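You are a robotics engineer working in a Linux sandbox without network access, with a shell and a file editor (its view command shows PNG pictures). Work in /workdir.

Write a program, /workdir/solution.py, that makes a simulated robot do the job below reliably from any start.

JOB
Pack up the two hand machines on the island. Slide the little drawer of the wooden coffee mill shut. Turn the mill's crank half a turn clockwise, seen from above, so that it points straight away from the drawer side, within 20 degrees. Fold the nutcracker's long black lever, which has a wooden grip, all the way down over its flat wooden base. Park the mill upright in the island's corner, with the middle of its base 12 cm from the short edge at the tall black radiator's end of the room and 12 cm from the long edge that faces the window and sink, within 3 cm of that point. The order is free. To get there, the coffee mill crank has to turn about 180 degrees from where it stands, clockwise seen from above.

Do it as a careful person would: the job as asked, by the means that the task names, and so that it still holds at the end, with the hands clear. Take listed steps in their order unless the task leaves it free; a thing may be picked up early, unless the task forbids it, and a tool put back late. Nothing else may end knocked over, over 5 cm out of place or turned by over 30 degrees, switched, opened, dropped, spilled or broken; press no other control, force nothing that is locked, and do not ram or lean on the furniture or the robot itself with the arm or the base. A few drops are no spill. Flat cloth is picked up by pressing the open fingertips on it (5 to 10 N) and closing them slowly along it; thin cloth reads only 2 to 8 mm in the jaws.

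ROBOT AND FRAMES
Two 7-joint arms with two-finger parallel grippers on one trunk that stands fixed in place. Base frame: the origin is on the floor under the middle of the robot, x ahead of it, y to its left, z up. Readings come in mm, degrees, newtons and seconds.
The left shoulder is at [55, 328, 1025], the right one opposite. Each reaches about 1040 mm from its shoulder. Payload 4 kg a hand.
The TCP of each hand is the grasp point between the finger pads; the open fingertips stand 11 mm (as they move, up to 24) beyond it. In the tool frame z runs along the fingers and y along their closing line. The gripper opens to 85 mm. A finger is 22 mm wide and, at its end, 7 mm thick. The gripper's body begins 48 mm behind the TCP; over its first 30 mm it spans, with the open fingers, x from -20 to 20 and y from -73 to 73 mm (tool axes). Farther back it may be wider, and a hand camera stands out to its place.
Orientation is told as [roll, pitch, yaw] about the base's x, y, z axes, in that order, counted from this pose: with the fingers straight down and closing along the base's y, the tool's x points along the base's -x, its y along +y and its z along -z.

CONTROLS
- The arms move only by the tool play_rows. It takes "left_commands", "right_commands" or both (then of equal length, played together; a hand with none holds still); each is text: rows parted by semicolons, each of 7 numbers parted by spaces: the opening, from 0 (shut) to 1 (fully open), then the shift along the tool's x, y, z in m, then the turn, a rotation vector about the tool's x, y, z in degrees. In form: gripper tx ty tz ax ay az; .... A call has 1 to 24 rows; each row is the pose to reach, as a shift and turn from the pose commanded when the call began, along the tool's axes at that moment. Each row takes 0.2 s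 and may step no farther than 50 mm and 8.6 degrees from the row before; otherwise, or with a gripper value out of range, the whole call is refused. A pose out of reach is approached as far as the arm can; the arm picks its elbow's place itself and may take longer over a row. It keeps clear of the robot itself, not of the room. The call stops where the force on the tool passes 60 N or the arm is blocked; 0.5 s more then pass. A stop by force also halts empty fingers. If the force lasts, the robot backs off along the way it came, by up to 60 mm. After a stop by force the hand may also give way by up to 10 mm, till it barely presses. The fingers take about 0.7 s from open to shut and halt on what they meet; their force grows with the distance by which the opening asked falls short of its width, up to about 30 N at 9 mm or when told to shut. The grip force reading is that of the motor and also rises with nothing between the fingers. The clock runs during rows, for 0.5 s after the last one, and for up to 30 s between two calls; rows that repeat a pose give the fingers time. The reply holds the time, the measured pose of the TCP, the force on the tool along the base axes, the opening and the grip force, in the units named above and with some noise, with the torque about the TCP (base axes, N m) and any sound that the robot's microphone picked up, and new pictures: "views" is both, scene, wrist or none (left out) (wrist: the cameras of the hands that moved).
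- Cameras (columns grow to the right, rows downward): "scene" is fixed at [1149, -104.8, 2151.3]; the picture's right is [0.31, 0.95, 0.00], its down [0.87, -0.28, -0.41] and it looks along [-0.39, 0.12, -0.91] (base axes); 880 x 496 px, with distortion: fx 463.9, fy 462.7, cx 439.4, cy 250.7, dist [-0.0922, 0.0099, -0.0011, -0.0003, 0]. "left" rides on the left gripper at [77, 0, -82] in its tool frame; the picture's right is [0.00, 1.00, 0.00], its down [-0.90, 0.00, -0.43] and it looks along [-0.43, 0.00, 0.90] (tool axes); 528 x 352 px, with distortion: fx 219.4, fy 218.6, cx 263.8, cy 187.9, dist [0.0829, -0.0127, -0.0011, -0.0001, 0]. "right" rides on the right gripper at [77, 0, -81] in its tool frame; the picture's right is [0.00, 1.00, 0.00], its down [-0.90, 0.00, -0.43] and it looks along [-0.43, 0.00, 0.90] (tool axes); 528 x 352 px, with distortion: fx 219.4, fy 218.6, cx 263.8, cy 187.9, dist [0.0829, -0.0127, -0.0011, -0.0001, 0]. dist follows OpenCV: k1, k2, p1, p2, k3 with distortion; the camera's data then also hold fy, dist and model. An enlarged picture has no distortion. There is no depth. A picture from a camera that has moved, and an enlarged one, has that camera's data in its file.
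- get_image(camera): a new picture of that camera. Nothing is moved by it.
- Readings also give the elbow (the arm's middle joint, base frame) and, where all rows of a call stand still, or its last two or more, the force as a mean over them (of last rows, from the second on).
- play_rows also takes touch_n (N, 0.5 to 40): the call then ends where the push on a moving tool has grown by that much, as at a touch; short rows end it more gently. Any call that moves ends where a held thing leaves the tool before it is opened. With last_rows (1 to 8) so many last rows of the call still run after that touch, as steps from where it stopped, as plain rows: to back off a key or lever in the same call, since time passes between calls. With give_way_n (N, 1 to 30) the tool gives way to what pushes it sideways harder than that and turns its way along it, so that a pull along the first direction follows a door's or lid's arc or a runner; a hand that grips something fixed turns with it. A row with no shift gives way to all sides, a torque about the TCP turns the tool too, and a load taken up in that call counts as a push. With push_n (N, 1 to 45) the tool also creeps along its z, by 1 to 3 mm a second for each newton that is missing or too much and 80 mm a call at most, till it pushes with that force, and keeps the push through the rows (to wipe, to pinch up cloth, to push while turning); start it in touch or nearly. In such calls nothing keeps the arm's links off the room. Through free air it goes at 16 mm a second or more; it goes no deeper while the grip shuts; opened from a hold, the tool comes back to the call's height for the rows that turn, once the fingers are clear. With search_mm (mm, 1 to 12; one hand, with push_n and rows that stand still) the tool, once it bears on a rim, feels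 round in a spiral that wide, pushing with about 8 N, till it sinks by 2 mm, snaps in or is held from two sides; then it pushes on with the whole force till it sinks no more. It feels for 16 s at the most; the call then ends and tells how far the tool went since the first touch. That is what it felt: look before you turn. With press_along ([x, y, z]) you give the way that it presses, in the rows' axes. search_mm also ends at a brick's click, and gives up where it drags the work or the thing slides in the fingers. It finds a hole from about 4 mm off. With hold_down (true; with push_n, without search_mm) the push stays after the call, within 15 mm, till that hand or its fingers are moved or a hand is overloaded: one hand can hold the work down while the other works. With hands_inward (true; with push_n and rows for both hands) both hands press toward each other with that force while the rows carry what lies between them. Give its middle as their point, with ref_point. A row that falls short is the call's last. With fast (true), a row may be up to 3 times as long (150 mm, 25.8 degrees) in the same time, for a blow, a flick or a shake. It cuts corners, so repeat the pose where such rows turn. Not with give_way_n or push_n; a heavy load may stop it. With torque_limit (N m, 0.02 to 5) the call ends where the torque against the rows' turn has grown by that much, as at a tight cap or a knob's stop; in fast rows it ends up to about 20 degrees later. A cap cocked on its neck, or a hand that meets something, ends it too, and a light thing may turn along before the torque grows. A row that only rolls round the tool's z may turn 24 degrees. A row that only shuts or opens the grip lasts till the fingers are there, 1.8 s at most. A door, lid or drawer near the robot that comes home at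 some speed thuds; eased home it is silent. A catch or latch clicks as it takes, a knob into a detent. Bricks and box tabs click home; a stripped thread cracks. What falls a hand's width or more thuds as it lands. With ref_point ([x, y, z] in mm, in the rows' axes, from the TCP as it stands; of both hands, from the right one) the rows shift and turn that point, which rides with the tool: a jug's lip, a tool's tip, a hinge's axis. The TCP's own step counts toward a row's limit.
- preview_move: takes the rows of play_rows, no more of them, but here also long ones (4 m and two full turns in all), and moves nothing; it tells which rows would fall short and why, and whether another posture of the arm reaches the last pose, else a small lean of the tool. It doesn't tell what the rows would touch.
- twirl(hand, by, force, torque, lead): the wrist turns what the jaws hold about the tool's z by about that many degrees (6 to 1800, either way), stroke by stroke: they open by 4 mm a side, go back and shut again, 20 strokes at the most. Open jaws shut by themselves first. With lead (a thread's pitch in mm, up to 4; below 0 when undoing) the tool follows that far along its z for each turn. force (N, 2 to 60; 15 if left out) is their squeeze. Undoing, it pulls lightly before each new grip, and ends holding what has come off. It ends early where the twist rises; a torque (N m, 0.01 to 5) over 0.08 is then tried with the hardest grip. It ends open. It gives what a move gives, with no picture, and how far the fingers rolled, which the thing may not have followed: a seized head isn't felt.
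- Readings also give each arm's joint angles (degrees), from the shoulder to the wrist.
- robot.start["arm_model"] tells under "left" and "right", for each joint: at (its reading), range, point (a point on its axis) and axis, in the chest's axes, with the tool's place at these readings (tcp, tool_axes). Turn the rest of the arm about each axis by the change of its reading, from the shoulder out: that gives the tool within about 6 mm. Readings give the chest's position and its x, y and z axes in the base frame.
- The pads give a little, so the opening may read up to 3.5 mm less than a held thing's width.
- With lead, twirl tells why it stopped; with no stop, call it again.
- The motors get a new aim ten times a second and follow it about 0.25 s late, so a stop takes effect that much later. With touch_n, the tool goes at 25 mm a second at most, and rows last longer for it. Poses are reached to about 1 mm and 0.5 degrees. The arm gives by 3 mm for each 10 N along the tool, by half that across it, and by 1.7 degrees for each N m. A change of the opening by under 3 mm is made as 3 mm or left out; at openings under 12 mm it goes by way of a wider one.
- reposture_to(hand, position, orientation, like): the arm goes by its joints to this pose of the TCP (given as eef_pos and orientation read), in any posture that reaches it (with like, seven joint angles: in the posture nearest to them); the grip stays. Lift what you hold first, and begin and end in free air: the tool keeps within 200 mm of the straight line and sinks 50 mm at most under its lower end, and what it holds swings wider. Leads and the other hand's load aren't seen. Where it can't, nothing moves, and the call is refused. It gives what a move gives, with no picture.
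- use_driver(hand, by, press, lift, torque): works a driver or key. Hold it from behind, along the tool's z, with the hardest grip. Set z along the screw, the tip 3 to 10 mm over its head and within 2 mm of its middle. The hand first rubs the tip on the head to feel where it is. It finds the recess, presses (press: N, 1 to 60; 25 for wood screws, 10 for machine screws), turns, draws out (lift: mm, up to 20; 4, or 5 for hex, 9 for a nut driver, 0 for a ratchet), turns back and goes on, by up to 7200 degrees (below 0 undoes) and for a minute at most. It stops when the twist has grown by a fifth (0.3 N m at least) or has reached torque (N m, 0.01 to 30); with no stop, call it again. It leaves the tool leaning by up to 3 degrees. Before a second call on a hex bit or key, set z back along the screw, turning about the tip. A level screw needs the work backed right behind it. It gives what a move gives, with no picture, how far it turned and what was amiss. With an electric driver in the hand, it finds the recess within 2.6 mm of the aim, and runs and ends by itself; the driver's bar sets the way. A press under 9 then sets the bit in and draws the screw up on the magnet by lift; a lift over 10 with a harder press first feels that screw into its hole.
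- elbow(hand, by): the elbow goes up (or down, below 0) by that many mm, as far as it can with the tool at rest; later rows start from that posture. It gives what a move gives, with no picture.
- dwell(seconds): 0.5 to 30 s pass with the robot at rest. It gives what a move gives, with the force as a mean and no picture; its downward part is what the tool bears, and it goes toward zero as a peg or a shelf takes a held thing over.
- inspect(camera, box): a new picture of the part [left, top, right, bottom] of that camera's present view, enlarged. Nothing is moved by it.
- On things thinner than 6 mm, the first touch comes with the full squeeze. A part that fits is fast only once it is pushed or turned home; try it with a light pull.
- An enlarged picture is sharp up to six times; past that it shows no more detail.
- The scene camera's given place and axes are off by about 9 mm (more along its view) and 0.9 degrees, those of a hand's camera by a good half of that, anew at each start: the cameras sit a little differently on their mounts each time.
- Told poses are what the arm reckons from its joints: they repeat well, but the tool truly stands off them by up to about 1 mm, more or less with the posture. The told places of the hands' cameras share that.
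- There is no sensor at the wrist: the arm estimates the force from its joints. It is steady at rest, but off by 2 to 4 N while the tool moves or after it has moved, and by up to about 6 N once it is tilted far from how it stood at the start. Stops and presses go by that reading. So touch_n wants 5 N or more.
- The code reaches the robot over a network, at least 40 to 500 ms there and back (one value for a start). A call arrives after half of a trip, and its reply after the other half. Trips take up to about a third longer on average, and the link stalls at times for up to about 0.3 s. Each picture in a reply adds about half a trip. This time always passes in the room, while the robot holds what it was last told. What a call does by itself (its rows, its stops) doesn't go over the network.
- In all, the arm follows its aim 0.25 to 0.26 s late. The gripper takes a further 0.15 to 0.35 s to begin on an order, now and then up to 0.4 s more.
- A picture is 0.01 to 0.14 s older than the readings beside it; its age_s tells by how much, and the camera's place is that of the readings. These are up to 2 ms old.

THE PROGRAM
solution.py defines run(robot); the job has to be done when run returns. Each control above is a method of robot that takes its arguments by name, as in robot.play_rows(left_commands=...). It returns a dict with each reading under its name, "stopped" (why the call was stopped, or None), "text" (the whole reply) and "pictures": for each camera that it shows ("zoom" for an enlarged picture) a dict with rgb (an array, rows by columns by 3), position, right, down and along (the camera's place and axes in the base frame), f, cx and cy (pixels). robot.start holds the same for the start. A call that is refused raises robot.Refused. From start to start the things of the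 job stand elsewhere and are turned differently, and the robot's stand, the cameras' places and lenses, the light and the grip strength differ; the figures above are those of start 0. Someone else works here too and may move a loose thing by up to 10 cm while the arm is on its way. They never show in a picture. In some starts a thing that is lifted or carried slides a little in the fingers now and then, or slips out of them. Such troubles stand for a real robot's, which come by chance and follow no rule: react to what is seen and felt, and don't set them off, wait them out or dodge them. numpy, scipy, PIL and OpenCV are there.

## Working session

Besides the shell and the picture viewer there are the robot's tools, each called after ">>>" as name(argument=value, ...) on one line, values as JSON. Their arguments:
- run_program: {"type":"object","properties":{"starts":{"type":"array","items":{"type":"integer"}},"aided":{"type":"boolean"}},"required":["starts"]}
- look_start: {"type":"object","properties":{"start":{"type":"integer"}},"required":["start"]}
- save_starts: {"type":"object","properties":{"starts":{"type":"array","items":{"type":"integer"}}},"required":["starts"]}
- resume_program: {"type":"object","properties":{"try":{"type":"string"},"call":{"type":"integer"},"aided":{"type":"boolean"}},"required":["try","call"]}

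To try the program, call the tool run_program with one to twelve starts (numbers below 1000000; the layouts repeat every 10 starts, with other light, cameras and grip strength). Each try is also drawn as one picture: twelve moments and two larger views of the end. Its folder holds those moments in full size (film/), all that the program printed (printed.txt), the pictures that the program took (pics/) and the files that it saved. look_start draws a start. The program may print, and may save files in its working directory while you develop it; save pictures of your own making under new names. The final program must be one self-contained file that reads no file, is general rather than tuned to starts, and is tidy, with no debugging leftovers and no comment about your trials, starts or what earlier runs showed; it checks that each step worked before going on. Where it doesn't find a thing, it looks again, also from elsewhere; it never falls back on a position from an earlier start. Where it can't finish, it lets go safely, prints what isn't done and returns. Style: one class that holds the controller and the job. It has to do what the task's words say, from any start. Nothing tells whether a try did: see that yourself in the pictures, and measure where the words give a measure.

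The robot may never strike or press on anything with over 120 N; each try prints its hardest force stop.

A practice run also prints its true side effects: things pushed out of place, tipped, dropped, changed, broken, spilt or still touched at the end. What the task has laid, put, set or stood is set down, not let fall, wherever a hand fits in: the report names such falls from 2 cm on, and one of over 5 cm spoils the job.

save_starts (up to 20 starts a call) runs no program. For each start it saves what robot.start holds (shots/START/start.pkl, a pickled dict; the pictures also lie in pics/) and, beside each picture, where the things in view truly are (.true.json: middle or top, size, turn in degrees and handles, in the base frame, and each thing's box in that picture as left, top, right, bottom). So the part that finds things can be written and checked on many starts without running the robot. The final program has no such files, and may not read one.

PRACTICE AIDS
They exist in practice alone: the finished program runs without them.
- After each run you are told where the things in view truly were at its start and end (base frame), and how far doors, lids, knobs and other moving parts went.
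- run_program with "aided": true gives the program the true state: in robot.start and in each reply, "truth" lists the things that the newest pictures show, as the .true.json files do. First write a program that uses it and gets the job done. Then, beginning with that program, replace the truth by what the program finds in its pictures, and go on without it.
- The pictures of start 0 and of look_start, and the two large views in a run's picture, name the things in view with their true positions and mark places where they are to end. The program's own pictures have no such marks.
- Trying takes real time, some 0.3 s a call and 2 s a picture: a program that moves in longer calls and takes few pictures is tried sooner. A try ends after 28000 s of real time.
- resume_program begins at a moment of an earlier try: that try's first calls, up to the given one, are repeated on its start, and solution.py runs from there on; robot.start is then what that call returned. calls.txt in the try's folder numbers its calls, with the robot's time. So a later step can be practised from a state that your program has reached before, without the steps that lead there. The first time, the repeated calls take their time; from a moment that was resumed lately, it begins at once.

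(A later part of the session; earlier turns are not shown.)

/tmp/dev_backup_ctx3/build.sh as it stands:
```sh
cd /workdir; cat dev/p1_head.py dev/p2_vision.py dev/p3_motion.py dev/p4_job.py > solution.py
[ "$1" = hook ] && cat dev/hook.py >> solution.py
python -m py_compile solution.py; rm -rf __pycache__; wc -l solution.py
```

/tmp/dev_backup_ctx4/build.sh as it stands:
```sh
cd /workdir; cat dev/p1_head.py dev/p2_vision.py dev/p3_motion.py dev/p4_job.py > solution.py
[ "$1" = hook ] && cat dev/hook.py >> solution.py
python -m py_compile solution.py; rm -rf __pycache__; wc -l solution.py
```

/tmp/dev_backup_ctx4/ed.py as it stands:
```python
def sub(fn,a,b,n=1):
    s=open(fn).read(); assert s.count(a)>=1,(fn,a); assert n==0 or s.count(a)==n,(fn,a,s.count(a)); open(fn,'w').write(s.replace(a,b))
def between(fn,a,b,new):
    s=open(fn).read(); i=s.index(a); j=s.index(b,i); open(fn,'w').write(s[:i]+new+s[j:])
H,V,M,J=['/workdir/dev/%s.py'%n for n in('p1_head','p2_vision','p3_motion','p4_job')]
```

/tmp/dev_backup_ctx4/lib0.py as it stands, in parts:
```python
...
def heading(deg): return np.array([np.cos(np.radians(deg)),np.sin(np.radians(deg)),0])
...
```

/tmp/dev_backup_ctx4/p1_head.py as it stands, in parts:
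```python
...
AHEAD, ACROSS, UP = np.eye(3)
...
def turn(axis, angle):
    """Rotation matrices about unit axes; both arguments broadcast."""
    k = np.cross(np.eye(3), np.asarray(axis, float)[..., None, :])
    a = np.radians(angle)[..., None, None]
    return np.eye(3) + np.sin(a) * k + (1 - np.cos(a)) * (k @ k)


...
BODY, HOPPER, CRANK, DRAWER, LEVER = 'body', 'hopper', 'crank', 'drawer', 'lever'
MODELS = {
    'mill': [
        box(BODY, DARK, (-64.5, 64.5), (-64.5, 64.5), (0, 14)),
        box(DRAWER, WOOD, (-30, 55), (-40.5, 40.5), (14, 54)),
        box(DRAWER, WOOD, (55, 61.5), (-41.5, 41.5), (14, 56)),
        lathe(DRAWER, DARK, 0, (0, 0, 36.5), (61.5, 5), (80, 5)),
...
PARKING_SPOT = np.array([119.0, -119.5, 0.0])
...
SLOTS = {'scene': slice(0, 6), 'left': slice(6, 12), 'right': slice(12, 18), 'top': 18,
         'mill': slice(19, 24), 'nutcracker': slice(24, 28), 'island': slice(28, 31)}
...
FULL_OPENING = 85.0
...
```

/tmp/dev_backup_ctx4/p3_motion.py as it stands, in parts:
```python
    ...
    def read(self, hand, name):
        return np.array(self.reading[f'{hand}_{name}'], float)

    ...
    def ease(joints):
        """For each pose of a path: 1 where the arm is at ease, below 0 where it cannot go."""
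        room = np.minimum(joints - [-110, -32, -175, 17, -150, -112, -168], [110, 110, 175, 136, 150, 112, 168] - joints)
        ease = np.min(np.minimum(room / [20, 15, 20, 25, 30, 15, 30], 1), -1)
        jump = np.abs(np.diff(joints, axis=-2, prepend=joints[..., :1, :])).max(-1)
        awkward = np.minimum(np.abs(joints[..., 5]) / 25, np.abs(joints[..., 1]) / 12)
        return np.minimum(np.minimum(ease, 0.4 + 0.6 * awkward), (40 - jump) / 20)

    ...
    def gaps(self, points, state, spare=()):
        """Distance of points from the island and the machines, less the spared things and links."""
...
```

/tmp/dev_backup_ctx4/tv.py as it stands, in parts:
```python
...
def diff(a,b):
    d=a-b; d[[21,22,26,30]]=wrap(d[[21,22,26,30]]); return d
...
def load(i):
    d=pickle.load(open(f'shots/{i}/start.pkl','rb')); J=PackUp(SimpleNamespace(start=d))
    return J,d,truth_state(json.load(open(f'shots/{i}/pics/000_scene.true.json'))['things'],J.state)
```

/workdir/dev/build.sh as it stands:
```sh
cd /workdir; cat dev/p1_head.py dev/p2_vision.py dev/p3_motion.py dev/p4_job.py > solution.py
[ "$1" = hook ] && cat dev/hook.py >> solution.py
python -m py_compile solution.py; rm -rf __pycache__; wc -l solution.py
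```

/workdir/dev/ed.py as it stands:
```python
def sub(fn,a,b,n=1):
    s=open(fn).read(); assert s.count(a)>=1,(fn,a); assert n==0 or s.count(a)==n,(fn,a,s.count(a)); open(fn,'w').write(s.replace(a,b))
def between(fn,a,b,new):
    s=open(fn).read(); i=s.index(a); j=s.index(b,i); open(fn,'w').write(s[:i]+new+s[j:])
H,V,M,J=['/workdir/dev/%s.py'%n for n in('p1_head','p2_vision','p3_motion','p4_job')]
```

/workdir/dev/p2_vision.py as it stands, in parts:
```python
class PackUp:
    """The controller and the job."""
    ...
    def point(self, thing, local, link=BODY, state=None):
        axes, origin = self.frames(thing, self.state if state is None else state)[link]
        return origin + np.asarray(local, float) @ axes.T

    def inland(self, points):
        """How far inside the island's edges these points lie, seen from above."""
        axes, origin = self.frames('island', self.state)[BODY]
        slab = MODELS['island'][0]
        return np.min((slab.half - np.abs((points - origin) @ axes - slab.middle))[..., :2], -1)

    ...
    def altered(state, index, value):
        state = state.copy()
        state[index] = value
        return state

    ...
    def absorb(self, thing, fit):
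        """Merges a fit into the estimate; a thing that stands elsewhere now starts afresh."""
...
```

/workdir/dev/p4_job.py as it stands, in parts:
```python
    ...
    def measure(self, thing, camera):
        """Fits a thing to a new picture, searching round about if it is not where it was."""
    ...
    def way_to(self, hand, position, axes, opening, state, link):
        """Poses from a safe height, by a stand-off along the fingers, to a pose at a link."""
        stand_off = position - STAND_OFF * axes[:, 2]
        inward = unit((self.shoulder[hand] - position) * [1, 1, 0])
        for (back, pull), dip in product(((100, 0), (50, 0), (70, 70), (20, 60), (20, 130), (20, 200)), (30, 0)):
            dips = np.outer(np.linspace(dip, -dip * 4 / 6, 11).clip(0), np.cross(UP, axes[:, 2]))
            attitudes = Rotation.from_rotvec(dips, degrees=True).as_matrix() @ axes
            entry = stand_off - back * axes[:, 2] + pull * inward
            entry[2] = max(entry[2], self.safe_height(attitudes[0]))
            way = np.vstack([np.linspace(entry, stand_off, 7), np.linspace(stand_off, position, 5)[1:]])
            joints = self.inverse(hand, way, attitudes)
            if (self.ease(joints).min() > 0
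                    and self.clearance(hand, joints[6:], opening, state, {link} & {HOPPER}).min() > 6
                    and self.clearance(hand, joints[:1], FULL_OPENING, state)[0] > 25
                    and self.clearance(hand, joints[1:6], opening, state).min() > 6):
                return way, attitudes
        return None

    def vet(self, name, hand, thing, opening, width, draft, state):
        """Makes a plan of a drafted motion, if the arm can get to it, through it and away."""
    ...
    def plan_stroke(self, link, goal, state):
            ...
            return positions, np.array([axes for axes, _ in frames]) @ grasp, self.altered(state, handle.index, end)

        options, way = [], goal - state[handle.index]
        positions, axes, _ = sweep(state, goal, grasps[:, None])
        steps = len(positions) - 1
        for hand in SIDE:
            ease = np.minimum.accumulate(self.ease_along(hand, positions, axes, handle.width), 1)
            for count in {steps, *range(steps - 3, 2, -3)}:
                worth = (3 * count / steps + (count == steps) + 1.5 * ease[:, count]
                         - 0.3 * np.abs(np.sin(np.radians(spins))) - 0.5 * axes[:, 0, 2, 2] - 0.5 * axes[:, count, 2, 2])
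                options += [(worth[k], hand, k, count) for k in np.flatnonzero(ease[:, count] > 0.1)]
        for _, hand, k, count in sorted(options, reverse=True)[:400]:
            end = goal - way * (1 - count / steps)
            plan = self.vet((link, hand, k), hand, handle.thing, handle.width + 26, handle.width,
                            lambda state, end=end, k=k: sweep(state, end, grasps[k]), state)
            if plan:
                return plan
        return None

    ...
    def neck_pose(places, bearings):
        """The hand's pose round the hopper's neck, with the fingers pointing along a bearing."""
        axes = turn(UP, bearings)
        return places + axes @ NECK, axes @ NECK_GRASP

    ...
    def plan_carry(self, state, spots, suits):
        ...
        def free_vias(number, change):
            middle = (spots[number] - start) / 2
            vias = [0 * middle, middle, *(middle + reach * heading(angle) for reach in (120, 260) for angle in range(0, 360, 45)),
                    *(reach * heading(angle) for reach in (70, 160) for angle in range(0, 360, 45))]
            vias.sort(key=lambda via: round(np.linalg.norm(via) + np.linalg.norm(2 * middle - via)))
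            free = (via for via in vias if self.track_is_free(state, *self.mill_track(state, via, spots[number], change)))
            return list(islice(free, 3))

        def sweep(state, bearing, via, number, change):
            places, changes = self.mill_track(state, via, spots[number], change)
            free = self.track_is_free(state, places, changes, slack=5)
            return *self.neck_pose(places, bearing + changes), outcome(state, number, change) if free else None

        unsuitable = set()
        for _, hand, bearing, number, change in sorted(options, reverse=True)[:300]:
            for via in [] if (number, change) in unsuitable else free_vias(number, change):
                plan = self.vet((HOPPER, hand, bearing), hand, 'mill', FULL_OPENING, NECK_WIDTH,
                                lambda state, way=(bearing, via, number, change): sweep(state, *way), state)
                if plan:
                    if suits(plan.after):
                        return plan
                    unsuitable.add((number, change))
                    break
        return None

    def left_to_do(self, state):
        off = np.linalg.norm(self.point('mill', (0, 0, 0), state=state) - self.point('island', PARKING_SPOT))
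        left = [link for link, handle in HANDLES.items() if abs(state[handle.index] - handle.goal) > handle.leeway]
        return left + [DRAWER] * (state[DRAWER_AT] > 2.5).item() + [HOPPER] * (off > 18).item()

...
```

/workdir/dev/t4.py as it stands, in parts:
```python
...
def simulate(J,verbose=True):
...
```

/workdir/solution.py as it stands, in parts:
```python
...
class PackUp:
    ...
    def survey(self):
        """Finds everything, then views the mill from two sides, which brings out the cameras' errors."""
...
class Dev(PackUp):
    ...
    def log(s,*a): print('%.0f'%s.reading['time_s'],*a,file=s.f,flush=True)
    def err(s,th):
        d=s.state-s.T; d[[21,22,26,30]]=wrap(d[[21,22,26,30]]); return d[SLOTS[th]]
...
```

```bash
cd /workdir && python - <<'E'
exec(open('/workdir/dev/ed.py').read())
sub(J,"(20, 130), (20, 200)), (30, 0)):","(20, 130), (20, 200)), (30, 0, 60)):")
sub(J,'''        unsuitable = set()
        for _, hand, bearing, number, change in sorted(options, reverse=True)[:300]:
            for via in [] if (number, change) in unsuitable else free_vias(number, change):
''','''        @cache
        def has_way(hand, bearing, number=None):
            place, there = (start, state) if number is None else (spots[number], self.altered(state, SLOTS['mill'].start, -5000))
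            return self.way_to(hand, *self.neck_pose(place, bearing), FULL_OPENING, there, HOPPER) is not None

        unsuitable = set()
        for _, hand, bearing, number, change in sorted(options, reverse=True):
            if (number, change) in unsuitable or not (has_way(hand, bearing) and has_way(hand, (bearing + change) % 360, number)):
                continue
            for via in free_vias(number, change):
''')
E
cat > dev/t6.py <<'E'
# planner on made-up layouts
src=open('/workdir/dev/t4.py').read().split("if __name__")[0]; exec(src)
import signal
def layout(seed):
    g=np.random.default_rng(seed); J,d,T=load(0); J.known={'island','mill','nutcracker'}; J.state=T
    near=lambda p:[np.linalg.norm(p[:2]-s[:2]) for s in J.shoulder.values()]
    while True:
        mill,nut,yaw=[g.uniform(85,300),g.uniform(-740,-130),0],[g.uniform(380,540),g.uniform(-740,-370),0],g.uniform(0,360)
        for _ in range(300):
            r=np.array([357+50*g.integers(-16,5),-459+50*g.integers(-20,20),0]); q=np.clip(r,[0,-918,0],[2000,0,0]); dist=np.linalg.norm(q-r)
            if not 310<dist<450 or r[1]<-1100: continue
            h=45*round(np.degrees(np.arctan2(*(q-r)[1::-1]))/45)+45*g.choice([-1,0,0,1]); A=turn(UP,-h); o=-A@r
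            T[28:31]=*o[:2],-h; T[19:22]=*(o+A@mill)[:2],yaw; T[24:27]=*(o+A@nut)[:2],90-h
            keys=[J.point('mill',(0,0,0)),J.point('island',PARKING_SPOT),J.point('nutcracker',(60,0,0)),J.point('nutcracker',(232,0,0))]
            if any(not any(220<x<920 for x in near(p)) or p[0]<170 for p in keys) or min(-J.inland(s) for s in J.shoulder.values())<90: continue
            pts=np.vstack([J.point('mill',p.corners,p.link) for p in MODELS['mill']])
            if J.gaps(pts,T,['mill','island']).min()>35 and np.linalg.norm(keys[0]-keys[1])>70: J.stand=(*r[:2],int(h)); J.d=[int(min(near(p))) for p in keys]; return J
def alarm(*a): raise TimeoutError
if __name__=='__main__':
  signal.signal(signal.SIGALRM,alarm)
  for seed in (range(*map(int,sys.argv[2:])) if sys.argv[1]=='r' else map(int,sys.argv[1:])):
    J=layout(seed); s=J.state.copy(); signal.alarm(int(os.environ.get('TO',90)))
    try: left,out,t=simulate(J)
    except TimeoutError: left,out,t=['TIMEOUT']+J.left_to_do(J.state),[],90
    signal.alarm(0); print(seed,'FAIL '*bool(left),left or '',np.array(J.stand),J.d,s[[19,20,21,24,25]].round().astype(int),' '.join(out),f'{t:.0f}s',flush=True)
E
export OMP_NUM_THREADS=1 OPENBLAS_NUM_THREADS=1; (timeout 570 python dev/t6.py r 0 200 2 > /tmp/a.txt 2>&1 &  timeout 570 python dev/t6.py r 1 200 2 > /tmp/b.txt 2>&1; wait); cat /tmp/a.txt /tmp/b.txt | wc -l; cat /tmp/a.txt /tmp/b.txt | grep -E "FAIL|NOPARK|None|Error" | cut -c1-330; cat /tmp/a.txt /tmp/b.txt | awk '{n=gsub(/\[[lr] /,""); printf "%s:%d/%s ", $1, n, $NF}'
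```

```text
103
40 FAIL  ['lever'] [-393 -809    0] [597, 577, 882, 863] [635 492 249 924  91] lever[l 12 t86-75 e1.0 r1] crank[l 130 t20-20 e1.0 r2] hopper[l 512,690 dy0 t80-80 e0.8 r2] crank[l 183 t30-30 e1.0 r1] drawer[l  t17-17 e1.0 r1] 37s
50 FAIL  ['lever'] [-443 -659    0] [644, 543, 850, 869] [697 428  85 911 279] lever[l 12 t63-58 e1.0 r1] hopper[l 562,540 dy30 t80-80 e1.0 r2] crank[l 183 t30-30 e1.0 r1] drawer[l  t17-17 e1.0 r1] 27s
52 FAIL  ['lever'] [-443 -659    0] [603, 543, 901, 864] [660 269 198 906 -79] lever[r 12 t100-92 e1.0 r1] crank[l 130 t30-30 e0.9 r1] hopper[l 562,540 dy0 t80-80 e0.9 r1] crank[l 183 t20-20 e1.0 r1] drawer[l  t31-31 e1.0 r1] 47s
64 FAIL  ['lever'] [-443 -559    0] [567, 513, 902, 895] [ 591 -130  156  954  147] lever[l 12 t96-78 e1.0 r1] hopper[l 562,440 dy45 t80-80 e0.9 r2] crank[l 183 t10-10 e0.4 r2] drawer[l  t31-31 e1.0 r1] 18s
76 FAIL  ['lever'] [-443 -859    0] [750, 647, 879, 918] [701 720  28 932 386] lever[l 12 t73-59 e0.8 r1] hopper[l 562,740 dy-30 t80-80 e1.0 r2] crank[l 130 t40-40 e0.9 r1] crank[l 183 t10-10 e1.0 r1] drawer[l  t45-45 e0.7 r1] 37s
88 FAIL  ['lever'] [-393 -359    0] [541, 460, 864, 853] [ 522   48  238  883 -126] lever[r 12 t99-55 e0.7 r1] hopper[l 512,240 dy0 t80-80 e0.9 r1] crank[l 183 t10-10 e0.9 r1] drawer[l  t17-17 e1.0 r1] 38s
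17 FAIL  ['lever'] [-443 -309    0] [649, 521, 857, 893] [ 710 -333   77  912 -295] lever[r 12 t89-50 e1.0 r1] hopper[r 562,190 dy0 t80-80 e1.0 r2] crank[l 183 t10-10 e1.0 r1] drawer[l  t17-17 e1.0 r1] 25s
93 FAIL  ['lever'] [-393 -959    0] [504, 681, 869, 892] [509 560 309 929 300] lever[l 12 t63-58 e0.9 r1] crank[l 183 t10-10 e0.7 r2] hopper[l 512,840 dy0 t80-80 e1.0 r1] drawer[l  t23-23 e1.0 r2] 35s
101 FAIL  ['lever'] [-393 -759    0] [627, 547, 839, 850] [681 238 106 899 238] lever[l 12 t63-58 e1.0 r1] crank[l 148 t50-50 e0.9 r2] hopper[l 512,640 dy30 t80-80 e1.0 r2] crank[l 183 t20-20 e1.0 r2] drawer[l  t17-17 e1.0 r1] 55s
0:6/10s 2:5/19s 4:6/3s 6:4/2s 8:5/20s 10:6/7s 12:5/4s 14:5/2s 16:5/4s 18:5/17s 20:4/4s 22:4/13s 24:5/3s 26:5/3s 28:5/14s 30:5/3s 32:4/10s 34:4/10s 36:5/3s 38:5/3s 40:5/37s 42:4/2s 44:4/6s 46:5/2s 48:5/7s 50:4/27s 52:5/47s 54:5/3s 56:5/14s 58:5/3s 60:4/4s 62:5/3s 64:4/18s 66:5/19s 68:5/5s 70:5/3s 72:6/39s 74:5/5s 76:5/37s 78:5/23s 80:5/11s 82:4/43s 84:5/3s 86:5/3s 88:4/38s 1:4/3s 3:5/3s 5:5/4s 7:4/4s 9:5/14s 11:5/5s 13:6/4s 15:5/6s 17:4/25s 19:5/4s 21:6/5s 23:5/14s 25:4/17s 27:4/22s 29:5/13s 31:5/8s 33:4/3s 35:5/2s 37:5/3s 39:6/9s 41:5/5s 43:5/4s 45:5/3s 47:4/3s 49:5/4s 51:5/7s 53:5/5s 55:5/9s 57:5/4s 59:5/3s 61:5/23s 63:5/12s 65:5/11s 67:5/11s 69:5/4s 71:5/3s 73:6/30s 75:5/3s 77:5/3s 79:5/8s 81:5/3s 83:5/2s 85:4/11s 87:5/3s 89:6/52s 91:5/7s 93:4/35s 95:4/6s 97:4/6s 99:4/8s 101:5/55s 103:4/14s 105:5/6s 107:5/5s 109:4/11s 111:5/9s 113:4/3s 115:4/2s 
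```

```bash
cd /workdir && python - <<'E'
exec(open('/workdir/dev/ed.py').read())
sub(J,'''        for _, hand, k, count in sorted(options, reverse=True)[:400]:
            end = goal - way * (1 - count / steps)
            plan = self.vet((link, hand, k), hand, handle.thing, handle.width + 26, handle.width,
''','''        for (_, hand, k, count), play in product(sorted(options, reverse=True)[:400], (26, 14)):
            end = goal - way * (1 - count / steps)
            plan = self.vet((link, hand, k), hand, handle.thing, handle.width + play, handle.width,
''')
E
export OMP_NUM_THREADS=1 OPENBLAS_NUM_THREADS=1; (timeout 570 python dev/t6.py 40 50 52 64 76 > /tmp/a.txt 2>&1 &  timeout 570 python dev/t6.py 88 17 93 101 > /tmp/b.txt 2>&1; wait); cat /tmp/a.txt /tmp/b.txt | cut -c1-200; timeout 200 python dev/t4.py 0 1 2 3 4 5 6 7 8 9 | cut -c1-260
```

```text
40   [-393 -809    0] [597, 577, 882, 863] [635 492 249 924  91] lever[l 12 t86-75 e1.0 r1] lever[l 0 t44-46 e1.0 r1] crank[l 130 t20-20 e1.0 r1] hopper[l 512,690 dy0 t80-80 e0.8 r2] crank[l 183 t30-3
50   [-443 -659    0] [644, 543, 850, 869] [697 428  85 911 279] lever[l 0 t99-48 e0.9 r1] hopper[l 562,540 dy30 t80-80 e1.0 r2] crank[l 183 t30-30 e1.0 r1] drawer[l  t17-17 e1.0 r1] 14s
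52   [-443 -659    0] [603, 543, 901, 864] [660 269 198 906 -79] lever[r 12 t100-92 e1.0 r1] lever[l 0 t44-46 e1.0 r1] crank[l 130 t30-30 e0.9 r1] hopper[l 562,540 dy0 t80-80 e0.9 r1] crank[l 183 t20-
64   [-443 -559    0] [567, 513, 902, 895] [ 591 -130  156  954  147] lever[l 12 t96-78 e1.0 r1] lever[l 0 t46-45 e0.6 r1] hopper[l 562,440 dy45 t80-80 e0.9 r2] crank[l 183 t10-10 e0.4 r2] drawer[l  t
76   [-443 -859    0] [750, 647, 879, 918] [701 720  28 932 386] lever[l 0 t99-48 e0.6 r1] hopper[l 562,740 dy-30 t80-80 e1.0 r1] crank[l 130 t40-40 e0.9 r1] crank[l 183 t10-10 e1.0 r1] drawer[l  t45-
88   [-393 -359    0] [541, 460, 864, 853] [ 522   48  238  883 -126] lever[r 0 t109-52 e0.6 r1] hopper[l 512,240 dy0 t80-80 e0.9 r1] crank[l 183 t10-10 e0.9 r1] drawer[l  t17-17 e1.0 r1] 10s
17   [-443 -309    0] [649, 521, 857, 893] [ 710 -333   77  912 -295] lever[r 0 t89-46 e1.0 r1] hopper[r 562,190 dy0 t80-80 e1.0 r2] crank[l 183 t10-10 e1.0 r1] drawer[l  t17-17 e1.0 r1] 3s
93   [-393 -959    0] [504, 681, 869, 892] [509 560 309 929 300] lever[l 0 t89-46 e0.7 r1] crank[l 183 t10-10 e0.7 r1] hopper[l 512,840 dy0 t80-80 e1.0 r1] drawer[l  t23-23 e1.0 r2] 16s
101   [-393 -759    0] [627, 547, 839, 850] [681 238 106 899 238] lever[l 0 t89-46 e0.9 r1] crank[l 148 t50-50 e0.9 r2] hopper[l 512,640 dy30 t80-80 e1.0 r2] crank[l 183 t20-20 e1.0 r2] drawer[l  t17-
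0 [] lever[l 35 t78-101 e1.0 r1] lever[l 0 t35-57 e0.7 r1] hopper[r 510,-218 dy0 t80-80 e1.0 r1] crank[r 183 t10-10 e1.0 r1] drawer[r  t17-17 e1.0 r1] 8s
1 [] lever[l 24 t54-102 e0.9 r1] lever[l 0 t6-30 e1.0 r1] hopper[r 560,-218 dy15 t80-80 e1.0 r1] crank[r 183 t10-10 e0.7 r2] drawer[r  t17-17 e1.0 r1] 6s
2 [] lever[l 35 t73-109 e1.0 r1] lever[l 0 t31-64 e1.0 r1] hopper[r 510,-218 dy0 t80-80 e0.8 r1] crank[r 183 t10-10 e0.9 r2] drawer[r  t17-17 e1.0 r1] 4s
3 [] lever[r 24 t42-89 e1.0 r1] lever[r 0 t4-20 e1.0 r2] hopper[r 243,-550 dy0 t80-80 e0.4 r2] crank[r 183 t10-10 e0.4 r1] drawer[r  t17-17 e1.0 r1] 4s
4 [] lever[l 12 t80-88 e1.0 r1] lever[l 0 t2-10 e1.0 r1] hopper[r 510,-268 dy-15 t80-80 e1.0 r1] crank[r 183 t10-10 e0.9 r2] drawer[r  t23-23 e1.0 r1] 4s
5 [] lever[l 12 t80-88 e0.9 r1] lever[l 0 t2-10 e1.0 r1] hopper[r 510,-218 dy0 t80-80 e1.0 r1] crank[r 183 t10-10 e1.0 r2] drawer[r  t17-17 e1.0 r1] 6s
6 [] lever[r 0 t109-52 e0.3 r1] hopper[l 482,490 dy30 t80-80 e0.5 r1] crank[l 183 t10-10 e1.0 r1] drawer[l  t23-23 e1.0 r1] 6s
7 [] lever[l 35 t65-103 e0.8 r1] lever[l 0 t38-73 e1.0 r1] hopper[r 510,-218 dy15 t80-80 e0.9 r1] crank[r 183 t10-10 e1.0 r1] drawer[r  t17-17 e1.0 r1] 4s
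8 [] lever[r 24 t115-65 e1.0 r1] lever[r 0 t70-48 e0.7 r1] crank[r 130 t10-10 e1.0 r2] hopper[l 970,359 dy-15 t80-80 e1.0 r1] crank[l 183 t60-60 e0.4 r1] drawer[l  t60-60 e0.6 r1] 26s
9 [] lever[l 0 t89-46 e0.2 r1] hopper[l 482,590 dy45 t80-80 e0.8 r2] crank[l 183 t10-10 e1.0 r1] drawer[l  t17-17 e1.0 r1] 8s
```

```bash
cd /workdir && python - <<'E'
exec(open('/workdir/dev/ed.py').read())
sub(J,"for (_, hand, k, count), play in product(sorted(options, reverse=True)[:400], (26, 14)):","for play, (_, hand, k, count) in product((26, 14), sorted(options, reverse=True)[:400]):")
E
for s in 1 2 70 5 9; do echo == $s; awk '/PLAN/{p=/lever/; c=0} p&&/close_in/{c=1} p&&c&&/play/' runs/019_start$s/log.txt | sed 's/  */ /g; s/q \[[^]]*\]//; s/T \[[^ ]* *[^ ]* [^ ]* [^ ]* [^ ]* [^ ]*/T[/' | cut -c1-150; done
```

```text
== 1
101 play l [ 789.2 141.1 1191.9] F [-3.1 2.1 -1.2] g 23.5  T[ 848. 140. 180. 75.] (0, 910.0) 
110 play l [ 636.7 141.4 1061.3] F [-2.6 3.8 0.7] g 23.5  T[ 848. 140. 180. 23.6] (0, 910.0) 
112 play l [ 637. 139.1 1061.2] F [-2.4 -0.6 0.3] g 50.0  T[ 848. 140. 180. 23.6] (0, 910.0) 
117 play l [ 567.6 114.7 1046.5] F [-0.3 -1.8 0.1] g 50.0  T[ 848. 140. 180. 23.6] (0, 910.0) 
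120 play l [ 474.5 84.1 1223.6] F [-0.4 1. 1.8] g 50.0  T[ 848. 140. 180. 23.6] (0, 910.0) 
122 play l [ 474.7 84.1 1223.9] F [-0.7 1. 1.6] g 84.7  T[ 848. 140. 180. 23.6] (0, 910.0) 
149 play l [ 635.1 140.3 1061. ] F [-2.5 -1.8 -1.8] g 23.5  T[ 848. 140. 180. 23.4] (0, 910.0) 
153 play l [616.9 140.7 984. ] F [-1.1 -3.3 -0.4] g 23.5  T[ 848. 140. 180. 3.8] (0, 910.0) 
157 play l [616.5 140.4 968.3] F [ 0.2 -1.7 -1.1] g 23.5  T[ 848. 140. 180. 0.1] (0, 910.0) stopped in row 13 (left hand): the force on the tool chang
160 play l [616.5 141.2 968.1] F [-0.7 -0.7 -1.9] g 50.0  T[ 848. 140. 180. -0.] (0, 910.0) 
165 play l [ 576.5 140.6 1031.6] F [-0.5 -1. 0.9] g 50.0  T[ 848. 140. 180. -0.] (0, 910.0) 
166 play l [ 523.4 139.6 1162.9] F [-0.4 -3.2 -1.6] g 50.0  T[ 848. 140. 180. -0.] (0, 910.0) 
168 play l [ 523.7 140.2 1164.1] F [-0.5 -2.9 -1. ] g 84.7  T[ 848. 140. 180. -0.] (0, 910.0) 
== 2
121 play l [ 865.2 196.4 1190.6] F [-3.3 -1.2 3.4] g 23.6  T[ 924. 195. 180. 74.9] (0, 910.0) 
129 play l [ 736.9 196.3 1101.5] F [-3.7 2.2 3.4] g 23.6  T[ 924. 195. 180. 35.1] (0, 910.0) 
131 play l [ 736.8 195.8 1101.6] F [-3.8 0.9 2.5] g 49.6  T[ 924. 195. 180. 35.2] (0, 910.0) 
136 play l [ 673.5 163.4 1077.5] F [-0.8 1.1 1.2] g 50.0  T[ 924. 195. 180. 35.2] (0, 910.0) 
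139 play l [ 589.1 119.8 1190.6] F [-2.1 0.9 0.2] g 49.6  T[ 924. 195. 180. 35.2] (0, 910.0) 
142 play l [ 588.9 119.3 1190.9] F [-1.8 0.8 -0.2] g 85.2  T[ 924. 195. 180. 35.2] (0, 910.0) 
181 play l [ 735.2 197.1 1099.2] F [-2.6 -1.8 2.4] g 23.6  T[ 924. 195. 180. 35.3] (0, 910.0) 
187 play l [695.1 197.2 983.1] F [ 1.2 -1.8 2. ] g 23.6  T[ 925. 196. 180. 4.2] (0, 910.0) 
191 play l [694.5 197.5 965.8] F [-0.8 0.7 2.5] g 23.6  T[ 924. 196. 180. -0.] (0, 910.0) stopped in row 14 (left hand): the force on the tool changed
194 play l [694.2 198.3 965.6] F [-1.4 1.2 0.6] g 50.0  T[ 924. 196. 180. -0.] (0, 910.0) 
200 play l [627.3 179.1 995.7] F [-2.6 0.2 2. ] g 50.0  T[ 924. 196. 180. -0.] (0, 910.0) 
203 play l [ 539.3 153.9 1178.8] F [0.3 1.7 0.9] g 50.0  T[ 924. 196. 180. -0.] (0, 910.0) 
205 play l [ 539.4 154.1 1178.6] F [0.4 1.7 1.2] g 84.8  T[ 924. 196. 180. -0.] (0, 910.0) 
== 70
110 play l [ 864.5 49.8 1190.3] F [-4.7 0.6 0.1] g 23.5  T[ 925. 49. 180. 75.] (0, 910.0) 
117 play l [ 737. 49.6 1102.2] F [-4.2 -0.8 2.1] g 23.5  T[ 925. 49. 180. 35.8] (0, 910.0) 
119 play l [ 736.8 49.6 1101.9] F [-2.6 1.9 0.6] g 49.6  T[ 925. 49. 180. 35.7] (0, 910.0) 
124 play l [ 697. 111.9 1087.1] F [-2.1 1.3 0. ] g 49.6  T[ 925. 49. 180. 35.7] (0, 910.0) 
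127 play l [ 641.2 191.8 1194.7] F [-0.9 2.3 -1.2] g 49.6  T[ 925. 49. 180. 35.7] (0, 910.0) 
129 play l [ 641. 191.7 1195.1] F [-1. 2. -1.3] g 85.3  T[ 925. 49. 180. 35.7] (0, 910.0) 
164 play l [ 737.3 49.2 1102. ] F [-3.2 0.7 -0.2] g 23.9  T[ 925. 49. 180. 35.6] (0, 910.0) 
168 play l [ 698.7 49.5 1015.3] F [-2.7 0.3 0.6] g 23.9  T[ 925. 49. 180. 11.7] (0, 910.0) 
170 play l [ 698.8 49.8 1015.3] F [-2.8 2.4 -0.3] g 49.1  T[ 925. 49. 180. -0.] (0, 910.0) 
175 play l [ 635.3 49.7 1054.4] F [-3.1 2.8 1.1] g 49.1  T[ 925. 49. 180. -0.] (0, 910.0) 
178 play l [ 550.7 49.8 1162.8] F [-1. 0.9 -0.4] g 49.1  T[ 925. 49. 180. -0.] (0, 910.0) 
179 play l [ 550.8 50. 1163.2] F [-1.1 0.7 -0.3] g 85.3  T[ 925. 49. 180. -0.] (0, 910.0) 
== 5
108 play l [ 720.1 137.8 1193.9] F [-5.2 -1. 4. ] g 23.6  T[ 781. 140. 180. 75.] (0, 910.0) 
119 play l [ 553.4 137.9 1017. ] F [-8.1 -1.3 4.5] g 23.6  T[ 782. 140. 180. 12.] (0, 910.0) 
121 play l [ 553.3 137.9 1016.7] F [-2.8 -1.3 4.1] g 49.6  T[ 782. 140. 180. 8.9] (0, 910.0) 
126 play l [ 543.5 212.6 1019.9] F [-2.6 -1.7 4.4] g 49.6  T[ 782. 140. 180. -0.] (0, 910.0) 
129 play l [ 543.9 212. 1230.2] F [-2.9 -1.4 3.6] g 49.6  T[ 782. 140. 180. -0.] (0, 910.0) 
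130 play l [ 543.9 212. 1229.8] F [-3.1 -1.3 3.8] g 85.2  T[ 782. 140. 180. -0.] (0, 910.0) 
== 9
108 play l [ 840.3 133.7 1193.4] F [-0.3 0.1 1.4] g 23.7  T[ 840. 73. 90. 74.8] (0, 910.0) 
119 play l [ 840.8 300.8 1017.8] F [ 2. -1.6 1.9] g 23.7  T[ 840. 73. 90. 12.3] (0, 910.0) 
121 play l [ 840.8 299.7 1017.1] F [ 1. -2.1 0.3] g 49.9  T[ 840. 73. 90. 9.] (0, 910.0) 
127 play l [ 783.3 346.9 1027.6] F [ 2.2 -3.4 1.6] g 49.9  T[ 840. 73. 90. -0.] (0, 910.0) 
130 play l [ 706.3 409.3 1196.9] F [ 1.8 -3.1 1.1] g 49.9  T[ 840. 73. 90. -0.] (0, 910.0) 
133 play l [ 706.7 409.5 1197.6] F [ 1.5 -2.8 1.5] g 84.8  T[ 840. 73. 90. -0.] (0, 910.0) 
```

```bash
cd /workdir && python - <<'E'
exec(open('/workdir/dev/ed.py').read())
sub(J,'''                worth = (3 * count / steps + (count == steps) + 1.5 * ease[:, count]
''','''                sags = link == LEVER and 0 < abs(way) * (1 - count / steps) < 20
                worth = (3 * count / steps + (count == steps) - sags + 1.5 * ease[:, count]
''')
E
cat > dev/t7.py <<'E'
# a thing was moved: is it found again from the logged pictures?
exec(open('/workdir/dev/tv.py').read())
g=np.random.default_rng(int(sys.argv[1])); n=bad=none=0; t0=time.time()
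for f in sys.argv[2:]:
    S=pickle.load(open(f+'/shots.pkl','rb'))
    for k,(th,cam,pic,st,cov,rd,T) in enumerate(S):
        if g.random()>(.25 if cam=='scene' else .8): continue
        J=PackUp(SimpleNamespace(start=rd)); J.state=st.copy(); J.covariance=cov.copy(); J.known=set(MODELS); J.photograph=lambda *a:pic
        i=SLOTS[th].start; r=g.choice([12,20,30,50,75,100]); y=g.choice([0,0,10,-25]); J.state[i:i+3]+=*(r*heading(g.uniform(0,360)))[:2],y
        fit=J.measure(th,cam); n+=1
        if not fit: none+=1; print(' ',f[-7:],k,th,cam,r,y,'none',flush=True); continue
        J.absorb(th,fit); d=diff(J.state,T)[SLOTS[th]]
        if np.any(np.abs(d)>np.array([9,9,4,7,7])[:len(d)]): bad+=1; print(' ',f[-7:],k,th,cam,r,y,'%.2f/%d'%(fit.share,fit.count),d,'prior',diff(st,T)[SLOTS[th]],flush=True)
    print(f,n,'bad',bad,'none',none,'%.0fs'%(time.time()-t0),flush=True)
E
export OMP_NUM_THREADS=1 OPENBLAS_NUM_THREADS=1; (timeout 570 python dev/t7.py 0 runs/019_start{1,2,4,5} > /tmp/a.txt 2>&1 &  timeout 570 python dev/t7.py 1 runs/019_start{9,16,70} runs/016_start8 > /tmp/b.txt 2>&1; wait); cat /tmp/a.txt /tmp/b.txt
```

```text
  _start1 8 nutcracker left 100 0 none
  _start1 10 nutcracker left 30 0 0.85/138 [23.8  4.5 -0.  -0.8] prior [ 1.3 -0.4  0.   0.1]
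  _start1 22 mill right 20 -25 0.94/303 [ -0.1   0.2  -0.1  -0.2 -49.9] prior [ 0.2 -0.7  0.4 -0.6  0.8]
  _start1 32 mill right 50 0 none
runs/019_start1 20 bad 2 none 2 73s
  _start2 32 mill right 50 -25 none
runs/019_start2 40 bad 2 none 3 126s
  _start4 10 nutcracker left 50 -25 0.86/242 [11.6 -3.6 -0.   0.2] prior [ 2.7 -1.2  0.  11.8]
  _start4 25 mill right 50 0 none
runs/019_start4 56 bad 3 none 4 213s
  _start5 8 nutcracker left 20 0 none
  _start5 18 mill right 12 -25 0.67/232 [   0.2   -0.2    0.2 -162.1    0.3] prior [ 0.9  0.1 -0.1 -0.8  0.2]
runs/019_start5 70 bad 4 none 5 286s
  _start9 23 mill left 12 0 none
runs/019_start9 15 bad 0 none 1 40s
  start16 4 mill left 30 0 0.92/367 [-12.8 -10.8  -1.1  -0.1   0.4] prior [ 3.7 -3.1 -1.   0.2  0.5]
  start16 21 mill scene 30 10 0.75/262 [ -1.   -0.3   0.5 159.7  -1.1] prior [-0.9 -0.4  0.4 -0.3 -0.3]
  start16 24 mill left 12 -25 none
  start16 26 mill left 75 -25 none
  start16 28 mill left 100 0 none
runs/019_start16 29 bad 2 none 4 115s
  start70 32 mill right 50 10 none
runs/019_start70 46 bad 2 none 5 195s
  _start8 24 mill left 75 0 none
  _start8 48 mill left 30 0 none
  _start8 50 mill left 30 10 0.84/143 [  1.3   3.3 -90.3 -89.8   0. ] prior [-0.4  1.4  0.3 -0.5  0. ]
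runs/016_start8 77 bad 3 none 7 344s
```

```bash
cd /workdir && sh dev/build.sh hook && cat >> solution.py <<'E'
_rec=Dev.recognise
def rec(s,cam,pic,things):
    T=s.T; blind=['mill','nutcracker']+['island']*(abs(T[30]-90)<5 or abs(T[30]+270)<5)
    hide=[t for t in things if cam=='scene' and t in blind]
    m=_rec(s,cam,pic,[t for t in things if t not in hide]); s.log('recognise',cam,things,'missing',m,hide,[s.err(t) for t in s.known]); s.brief.append('rec%d'%len(m+hide))
    if cam!='scene': cv2.imwrite('rec_%d.png'%s.reading['time_s'],pic['rgb'][...,::-1])
    return [t for t in things if t in m+hide]
Dev.recognise=rec
def work(s):
    s.survey(); s.log('errors',[(t,s.err(t)) for t in s.known]); print([(t,s.err(t)) for t in s.known])
Dev.work=work
E
```

```text
1387 solution.py
```

>>> run_program(starts=[11,19], aided=true)

```text
start 11: the program ran to its end; ended at 0 s after 0 calls; force stops 0; side effects: nutcracker lever was not taken as far as it goes; picture: runs/020_start11/film.png
truly, at the start (base frame, mm): coffee mill drawer middle [643.0, -282.0, 945.0], slid to 50.0 (shut 0.0, open 70.0); coffee mill crank middle [641.0, -268.0, 1098.0], turned to 90.0 degrees (shut 0.0, open 360.0); nutcracker lever middle [808.0, 140.0, 1112.0], turned to 74.9 degrees (shut 75.0, open 0.0); coffee mill middle [636.0, -208.0, 985.0], turned 5.0 degrees; island far end top [900.0, 20.0, 910.0], turned -180.0 degrees; front right hob knob middle [547.0, 535.0, 928.0], turned to 0.0 degrees (shut 0.0, open 150.0); rear right hob knob middle [547.0, 605.0, 928.0], turned to 0.0 degrees (shut 0.0, open 150.0); front right burner cap middle [690.0, 525.0, 941.0], turned 180.0 degrees; front left hob knob middle [547.0, 675.0, 928.0], turned to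 0.0 degrees (shut 0.0, open 150.0)
truly, at the end (base frame, mm): coffee mill drawer middle [643.0, -282.0, 945.0], slid to 50.0 (shut 0.0, open 70.0); coffee mill crank middle [641.0, -268.0, 1098.0], turned to 90.0 degrees (shut 0.0, open 360.0); nutcracker lever middle [808.0, 140.0, 1112.0], turned to 74.9 degrees (shut 75.0, open 0.0); coffee mill middle [636.0, -208.0, 985.0], turned 5.0 degrees; island far end top [900.0, 20.0, 910.0], turned -180.0 degrees; front right hob knob middle [547.0, 535.0, 928.0], turned to 0.0 degrees (shut 0.0, open 150.0); rear right hob knob middle [547.0, 605.0, 928.0], turned to 0.0 degrees (shut 0.0, open 150.0); front right burner cap middle [690.0, 525.0, 941.0], turned 180.0 degrees; front left hob knob middle [547.0, 675.0, 928.0], turned to 0.0 degrees (shut 0.0, open 150.0)
truly, parts that move: coffee mill drawer slides from 0 (shut) to 70 (open) mm: 50 at the start, 50 to 50 on the way, 50 at the end; coffee mill crank turns from 0 (shut) to 360 (open) degrees: 90 at the start, 90 to 90 on the way, 90 at the end; nutcracker lever turns from 75 (shut) to 0 (open) degrees: 74.9 at the start, 74.9 to 74.9 on the way, 74.9 at the end; front right hob knob turns from 0 (shut) to 150 (open) degrees: 0 at the start, 0 to 0 on the way, 0 at the end; rear right hob knob turns from 0 (shut) to 150 (open) degrees: 0 at the start, 0 to 0 on the way, 0 at the end; front left hob knob turns from 0 (shut) to 150 (open) degrees: 0 at the start, 0 to 0 on the way, 0 at the end
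  try: J.run()
         ~~~~~^^
  File "solution.py", line 1314, in run
    self.work()
    ~~~~~~~~~^^
  File "solution.py", line 1397, in work
    s.survey(); s.log('errors',[(t,s.err(t)) for t in s.known]); print([(t,s.err(t)) for t in s.known])
    ~~~~~~~~^^
  File "solution.py", line 909, in survey
    missing = self.recognise('scene', self.robot.start['pictures']['scene'], ['island', 'mill', 'nutcracker'])
  File "solution.py", line 1390, in rec
    T=s.T; blind=['mill','nutcracker']+['island']*(abs(T[30]-90)<5 or abs(T[30]+270)<5)
                                       ~~~~~~~~~~^^~~~~~~~~~~~~~~~~~~~~~~~~~~~~~~~~~~~~
TypeError: can't multiply sequence by non-int of type 'numpy.bool'


off 77 crank 0 drawer 50.0 lever 74.9 nut moved 0 tilt 0 cpu 0

start 19: the program ran to its end; ended at 0 s after 0 calls; force stops 0; side effects: nutcracker lever was not taken as far as it goes; picture: runs/020_start19/film.png
truly, at the start (base frame, mm): coffee mill drawer middle [471.0, 198.0, 945.0], slid to 50.0 (shut 0.0, open 70.0); coffee mill crank middle [478.0, 185.0, 1098.0], turned to 90.0 degrees (shut 0.0, open 360.0); nutcracker lever middle [840.0, 113.0, 1112.0], turned to 74.9 degrees (shut 75.0, open 0.0); coffee mill middle [504.0, 131.0, 985.0], turned -154.0 degrees; island far end top [720.0, 250.0, 910.0], turned 90.0 degrees
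truly, at the end (base frame, mm): coffee mill drawer middle [471.0, 198.0, 945.0], slid to 50.0 (shut 0.0, open 70.0); coffee mill crank middle [478.0, 185.0, 1098.0], turned to 90.0 degrees (shut 0.0, open 360.0); nutcracker lever middle [840.0, 113.0, 1112.0], turned to 74.9 degrees (shut 75.0, open 0.0); coffee mill middle [504.0, 131.0, 985.0], turned -154.0 degrees; island far end top [720.0, 250.0, 910.0], turned 90.0 degrees
truly, parts that move: coffee mill drawer slides from 0 (shut) to 70 (open) mm: 50 at the start, 50 to 50 on the way, 50 at the end; coffee mill crank turns from 0 (shut) to 360 (open) degrees: 90 at the start, 90 to 90 on the way, 90 at the end; nutcracker lever turns from 75 (shut) to 0 (open) degrees: 74.9 at the start, 74.9 to 74.9 on the way, 74.9 at the end
  try: J.run()
         ~~~~~^^
  File "solution.py", line 1314, in run
    self.work()
    ~~~~~~~~~^^
  File "solution.py", line 1397, in work
    s.survey(); s.log('errors',[(t,s.err(t)) for t in s.known]); print([(t,s.err(t)) for t in s.known])
    ~~~~~~~~^^
  File "solution.py", line 909, in survey
    missing = self.recognise('scene', self.robot.start['pictures']['scene'], ['island', 'mill', 'nutcracker'])
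  File "solution.py", line 1390, in rec
    T=s.T; blind=['mill','nutcracker']+['island']*(abs(T[30]-90)<5 or abs(T[30]+270)<5)
                                       ~~~~~~~~~~^^~~~~~~~~~~~~~~~~~~~~~~~~~~~~~~~~~~~~
TypeError: can't multiply sequence by non-int of type 'numpy.bool'


off 460 crank 0 drawer 50.0 lever 74.9 nut moved 0 tilt 0 cpu 0
```

```bash
cd /workdir && sed -i "s/\['island'\]\*(abs/['island']*bool(abs/" solution.py && python -m py_compile solution.py && rm -rf __pycache__
```

```text
(no output)
```

>>> run_program(starts=[11,19], aided=true)

```text
start 11: the program ran to its end; ended at 141 s after 38 calls; force stops 0; side effects: nutcracker lever was not taken as far as it goes; picture: runs/021_start11/film.png
truly, at the start (base frame, mm): coffee mill drawer middle [643.0, -282.0, 945.0], slid to 50.0 (shut 0.0, open 70.0); coffee mill crank middle [641.0, -268.0, 1098.0], turned to 90.0 degrees (shut 0.0, open 360.0); nutcracker lever middle [808.0, 140.0, 1112.0], turned to 74.9 degrees (shut 75.0, open 0.0); coffee mill middle [636.0, -208.0, 985.0], turned 5.0 degrees; island far end top [900.0, 20.0, 910.0], turned -180.0 degrees; front right hob knob middle [547.0, 535.0, 928.0], turned to 0.0 degrees (shut 0.0, open 150.0); rear right hob knob middle [547.0, 605.0, 928.0], turned to 0.0 degrees (shut 0.0, open 150.0); front right burner cap middle [690.0, 525.0, 941.0], turned 180.0 degrees; front left hob knob middle [547.0, 675.0, 928.0], turned to 0.0 degrees (shut 0.0, open 150.0)
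truly, at the end (base frame, mm): coffee mill drawer middle [643.0, -282.0, 945.0], slid to 50.0 (shut 0.0, open 70.0); coffee mill crank middle [641.0, -268.0, 1098.0], turned to 90.0 degrees (shut 0.0, open 360.0); nutcracker lever middle [808.0, 140.0, 1112.0], turned to 74.9 degrees (shut 75.0, open 0.0); coffee mill middle [636.0, -208.0, 985.0], turned 5.0 degrees; island far end top [900.0, 20.0, 910.0], turned -180.0 degrees
truly, parts that move: coffee mill drawer slides from 0 (shut) to 70 (open) mm: 50 at the start, 50 to 50 on the way, 50 at the end; coffee mill crank turns from 0 (shut) to 360 (open) degrees: 90 at the start, 90 to 90 on the way, 90 at the end; nutcracker lever turns from 75 (shut) to 0 (open) degrees: 74.9 at the start, 74.9 to 74.9 on the way, 74.9 at the end; front right hob knob turns from 0 (shut) to 150 (open) degrees: 0 at the start, 0 to 0 on the way, 0 at the end; rear right hob knob turns from 0 (shut) to 150 (open) degrees: 0 at the start, 0 to 0 on the way, 0 at the end; front left hob knob turns from 0 (shut) to 150 (open) degrees: 0 at the start, 0 to 0 on the way, 0 at the end
Stopped: cannot find the island or the mill or the nutcracker
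Not done: fold the lever, turn the crank, shut the drawer, park the mill
rec3 FIND rec3 rec3 rec3 rec3 rec3 rec3 rec3
off 77 crank 0 drawer 50.0 lever 74.9 nut moved 0 tilt 0 cpu 62

start 19: the program ran to its end; ended at 98 s after 29 calls; force stops 0; side effects: nutcracker lever was not taken as far as it goes; picture: runs/021_start19/film.png
truly, at the start (base frame, mm): coffee mill drawer middle [471.0, 198.0, 945.0], slid to 50.0 (shut 0.0, open 70.0); coffee mill crank middle [478.0, 185.0, 1098.0], turned to 90.0 degrees (shut 0.0, open 360.0); nutcracker lever middle [840.0, 113.0, 1112.0], turned to 74.9 degrees (shut 75.0, open 0.0); coffee mill middle [504.0, 131.0, 985.0], turned -154.0 degrees; island far end top [720.0, 250.0, 910.0], turned 90.0 degrees
truly, at the end (base frame, mm): coffee mill drawer middle [471.0, 198.0, 945.0], slid to 50.0 (shut 0.0, open 70.0); coffee mill crank middle [478.0, 185.0, 1098.0], turned to 90.0 degrees (shut 0.0, open 360.0); nutcracker lever middle [840.0, 113.0, 1112.0], turned to 74.9 degrees (shut 75.0, open 0.0); coffee mill middle [504.0, 131.0, 985.0], turned -154.0 degrees; island far end top [720.0, 250.0, 910.0], turned 90.0 degrees
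truly, parts that move: coffee mill drawer slides from 0 (shut) to 70 (open) mm: 50 at the start, 50 to 50 on the way, 50 at the end; coffee mill crank turns from 0 (shut) to 360 (open) degrees: 90 at the start, 90 to 90 on the way, 90 at the end; nutcracker lever turns from 75 (shut) to 0 (open) degrees: 74.9 at the start, 74.9 to 74.9 on the way, 74.9 at the end
[('island', array([-0. , -0.7, -0. ])), ('mill', array([-0.5, -1.4, -0.4, -0.4,  0.2])), ('nutcracker', array([ 1.9, -2.6, -0.6, -0. ]))]
Not done: turn the crank, fold the lever, shut the drawer, park the mill
rec2 FIND rec2 rec1 rec1 rec0
off 460 crank 0 drawer 50.0 lever 74.9 nut moved 0 tilt 0 cpu 30
```

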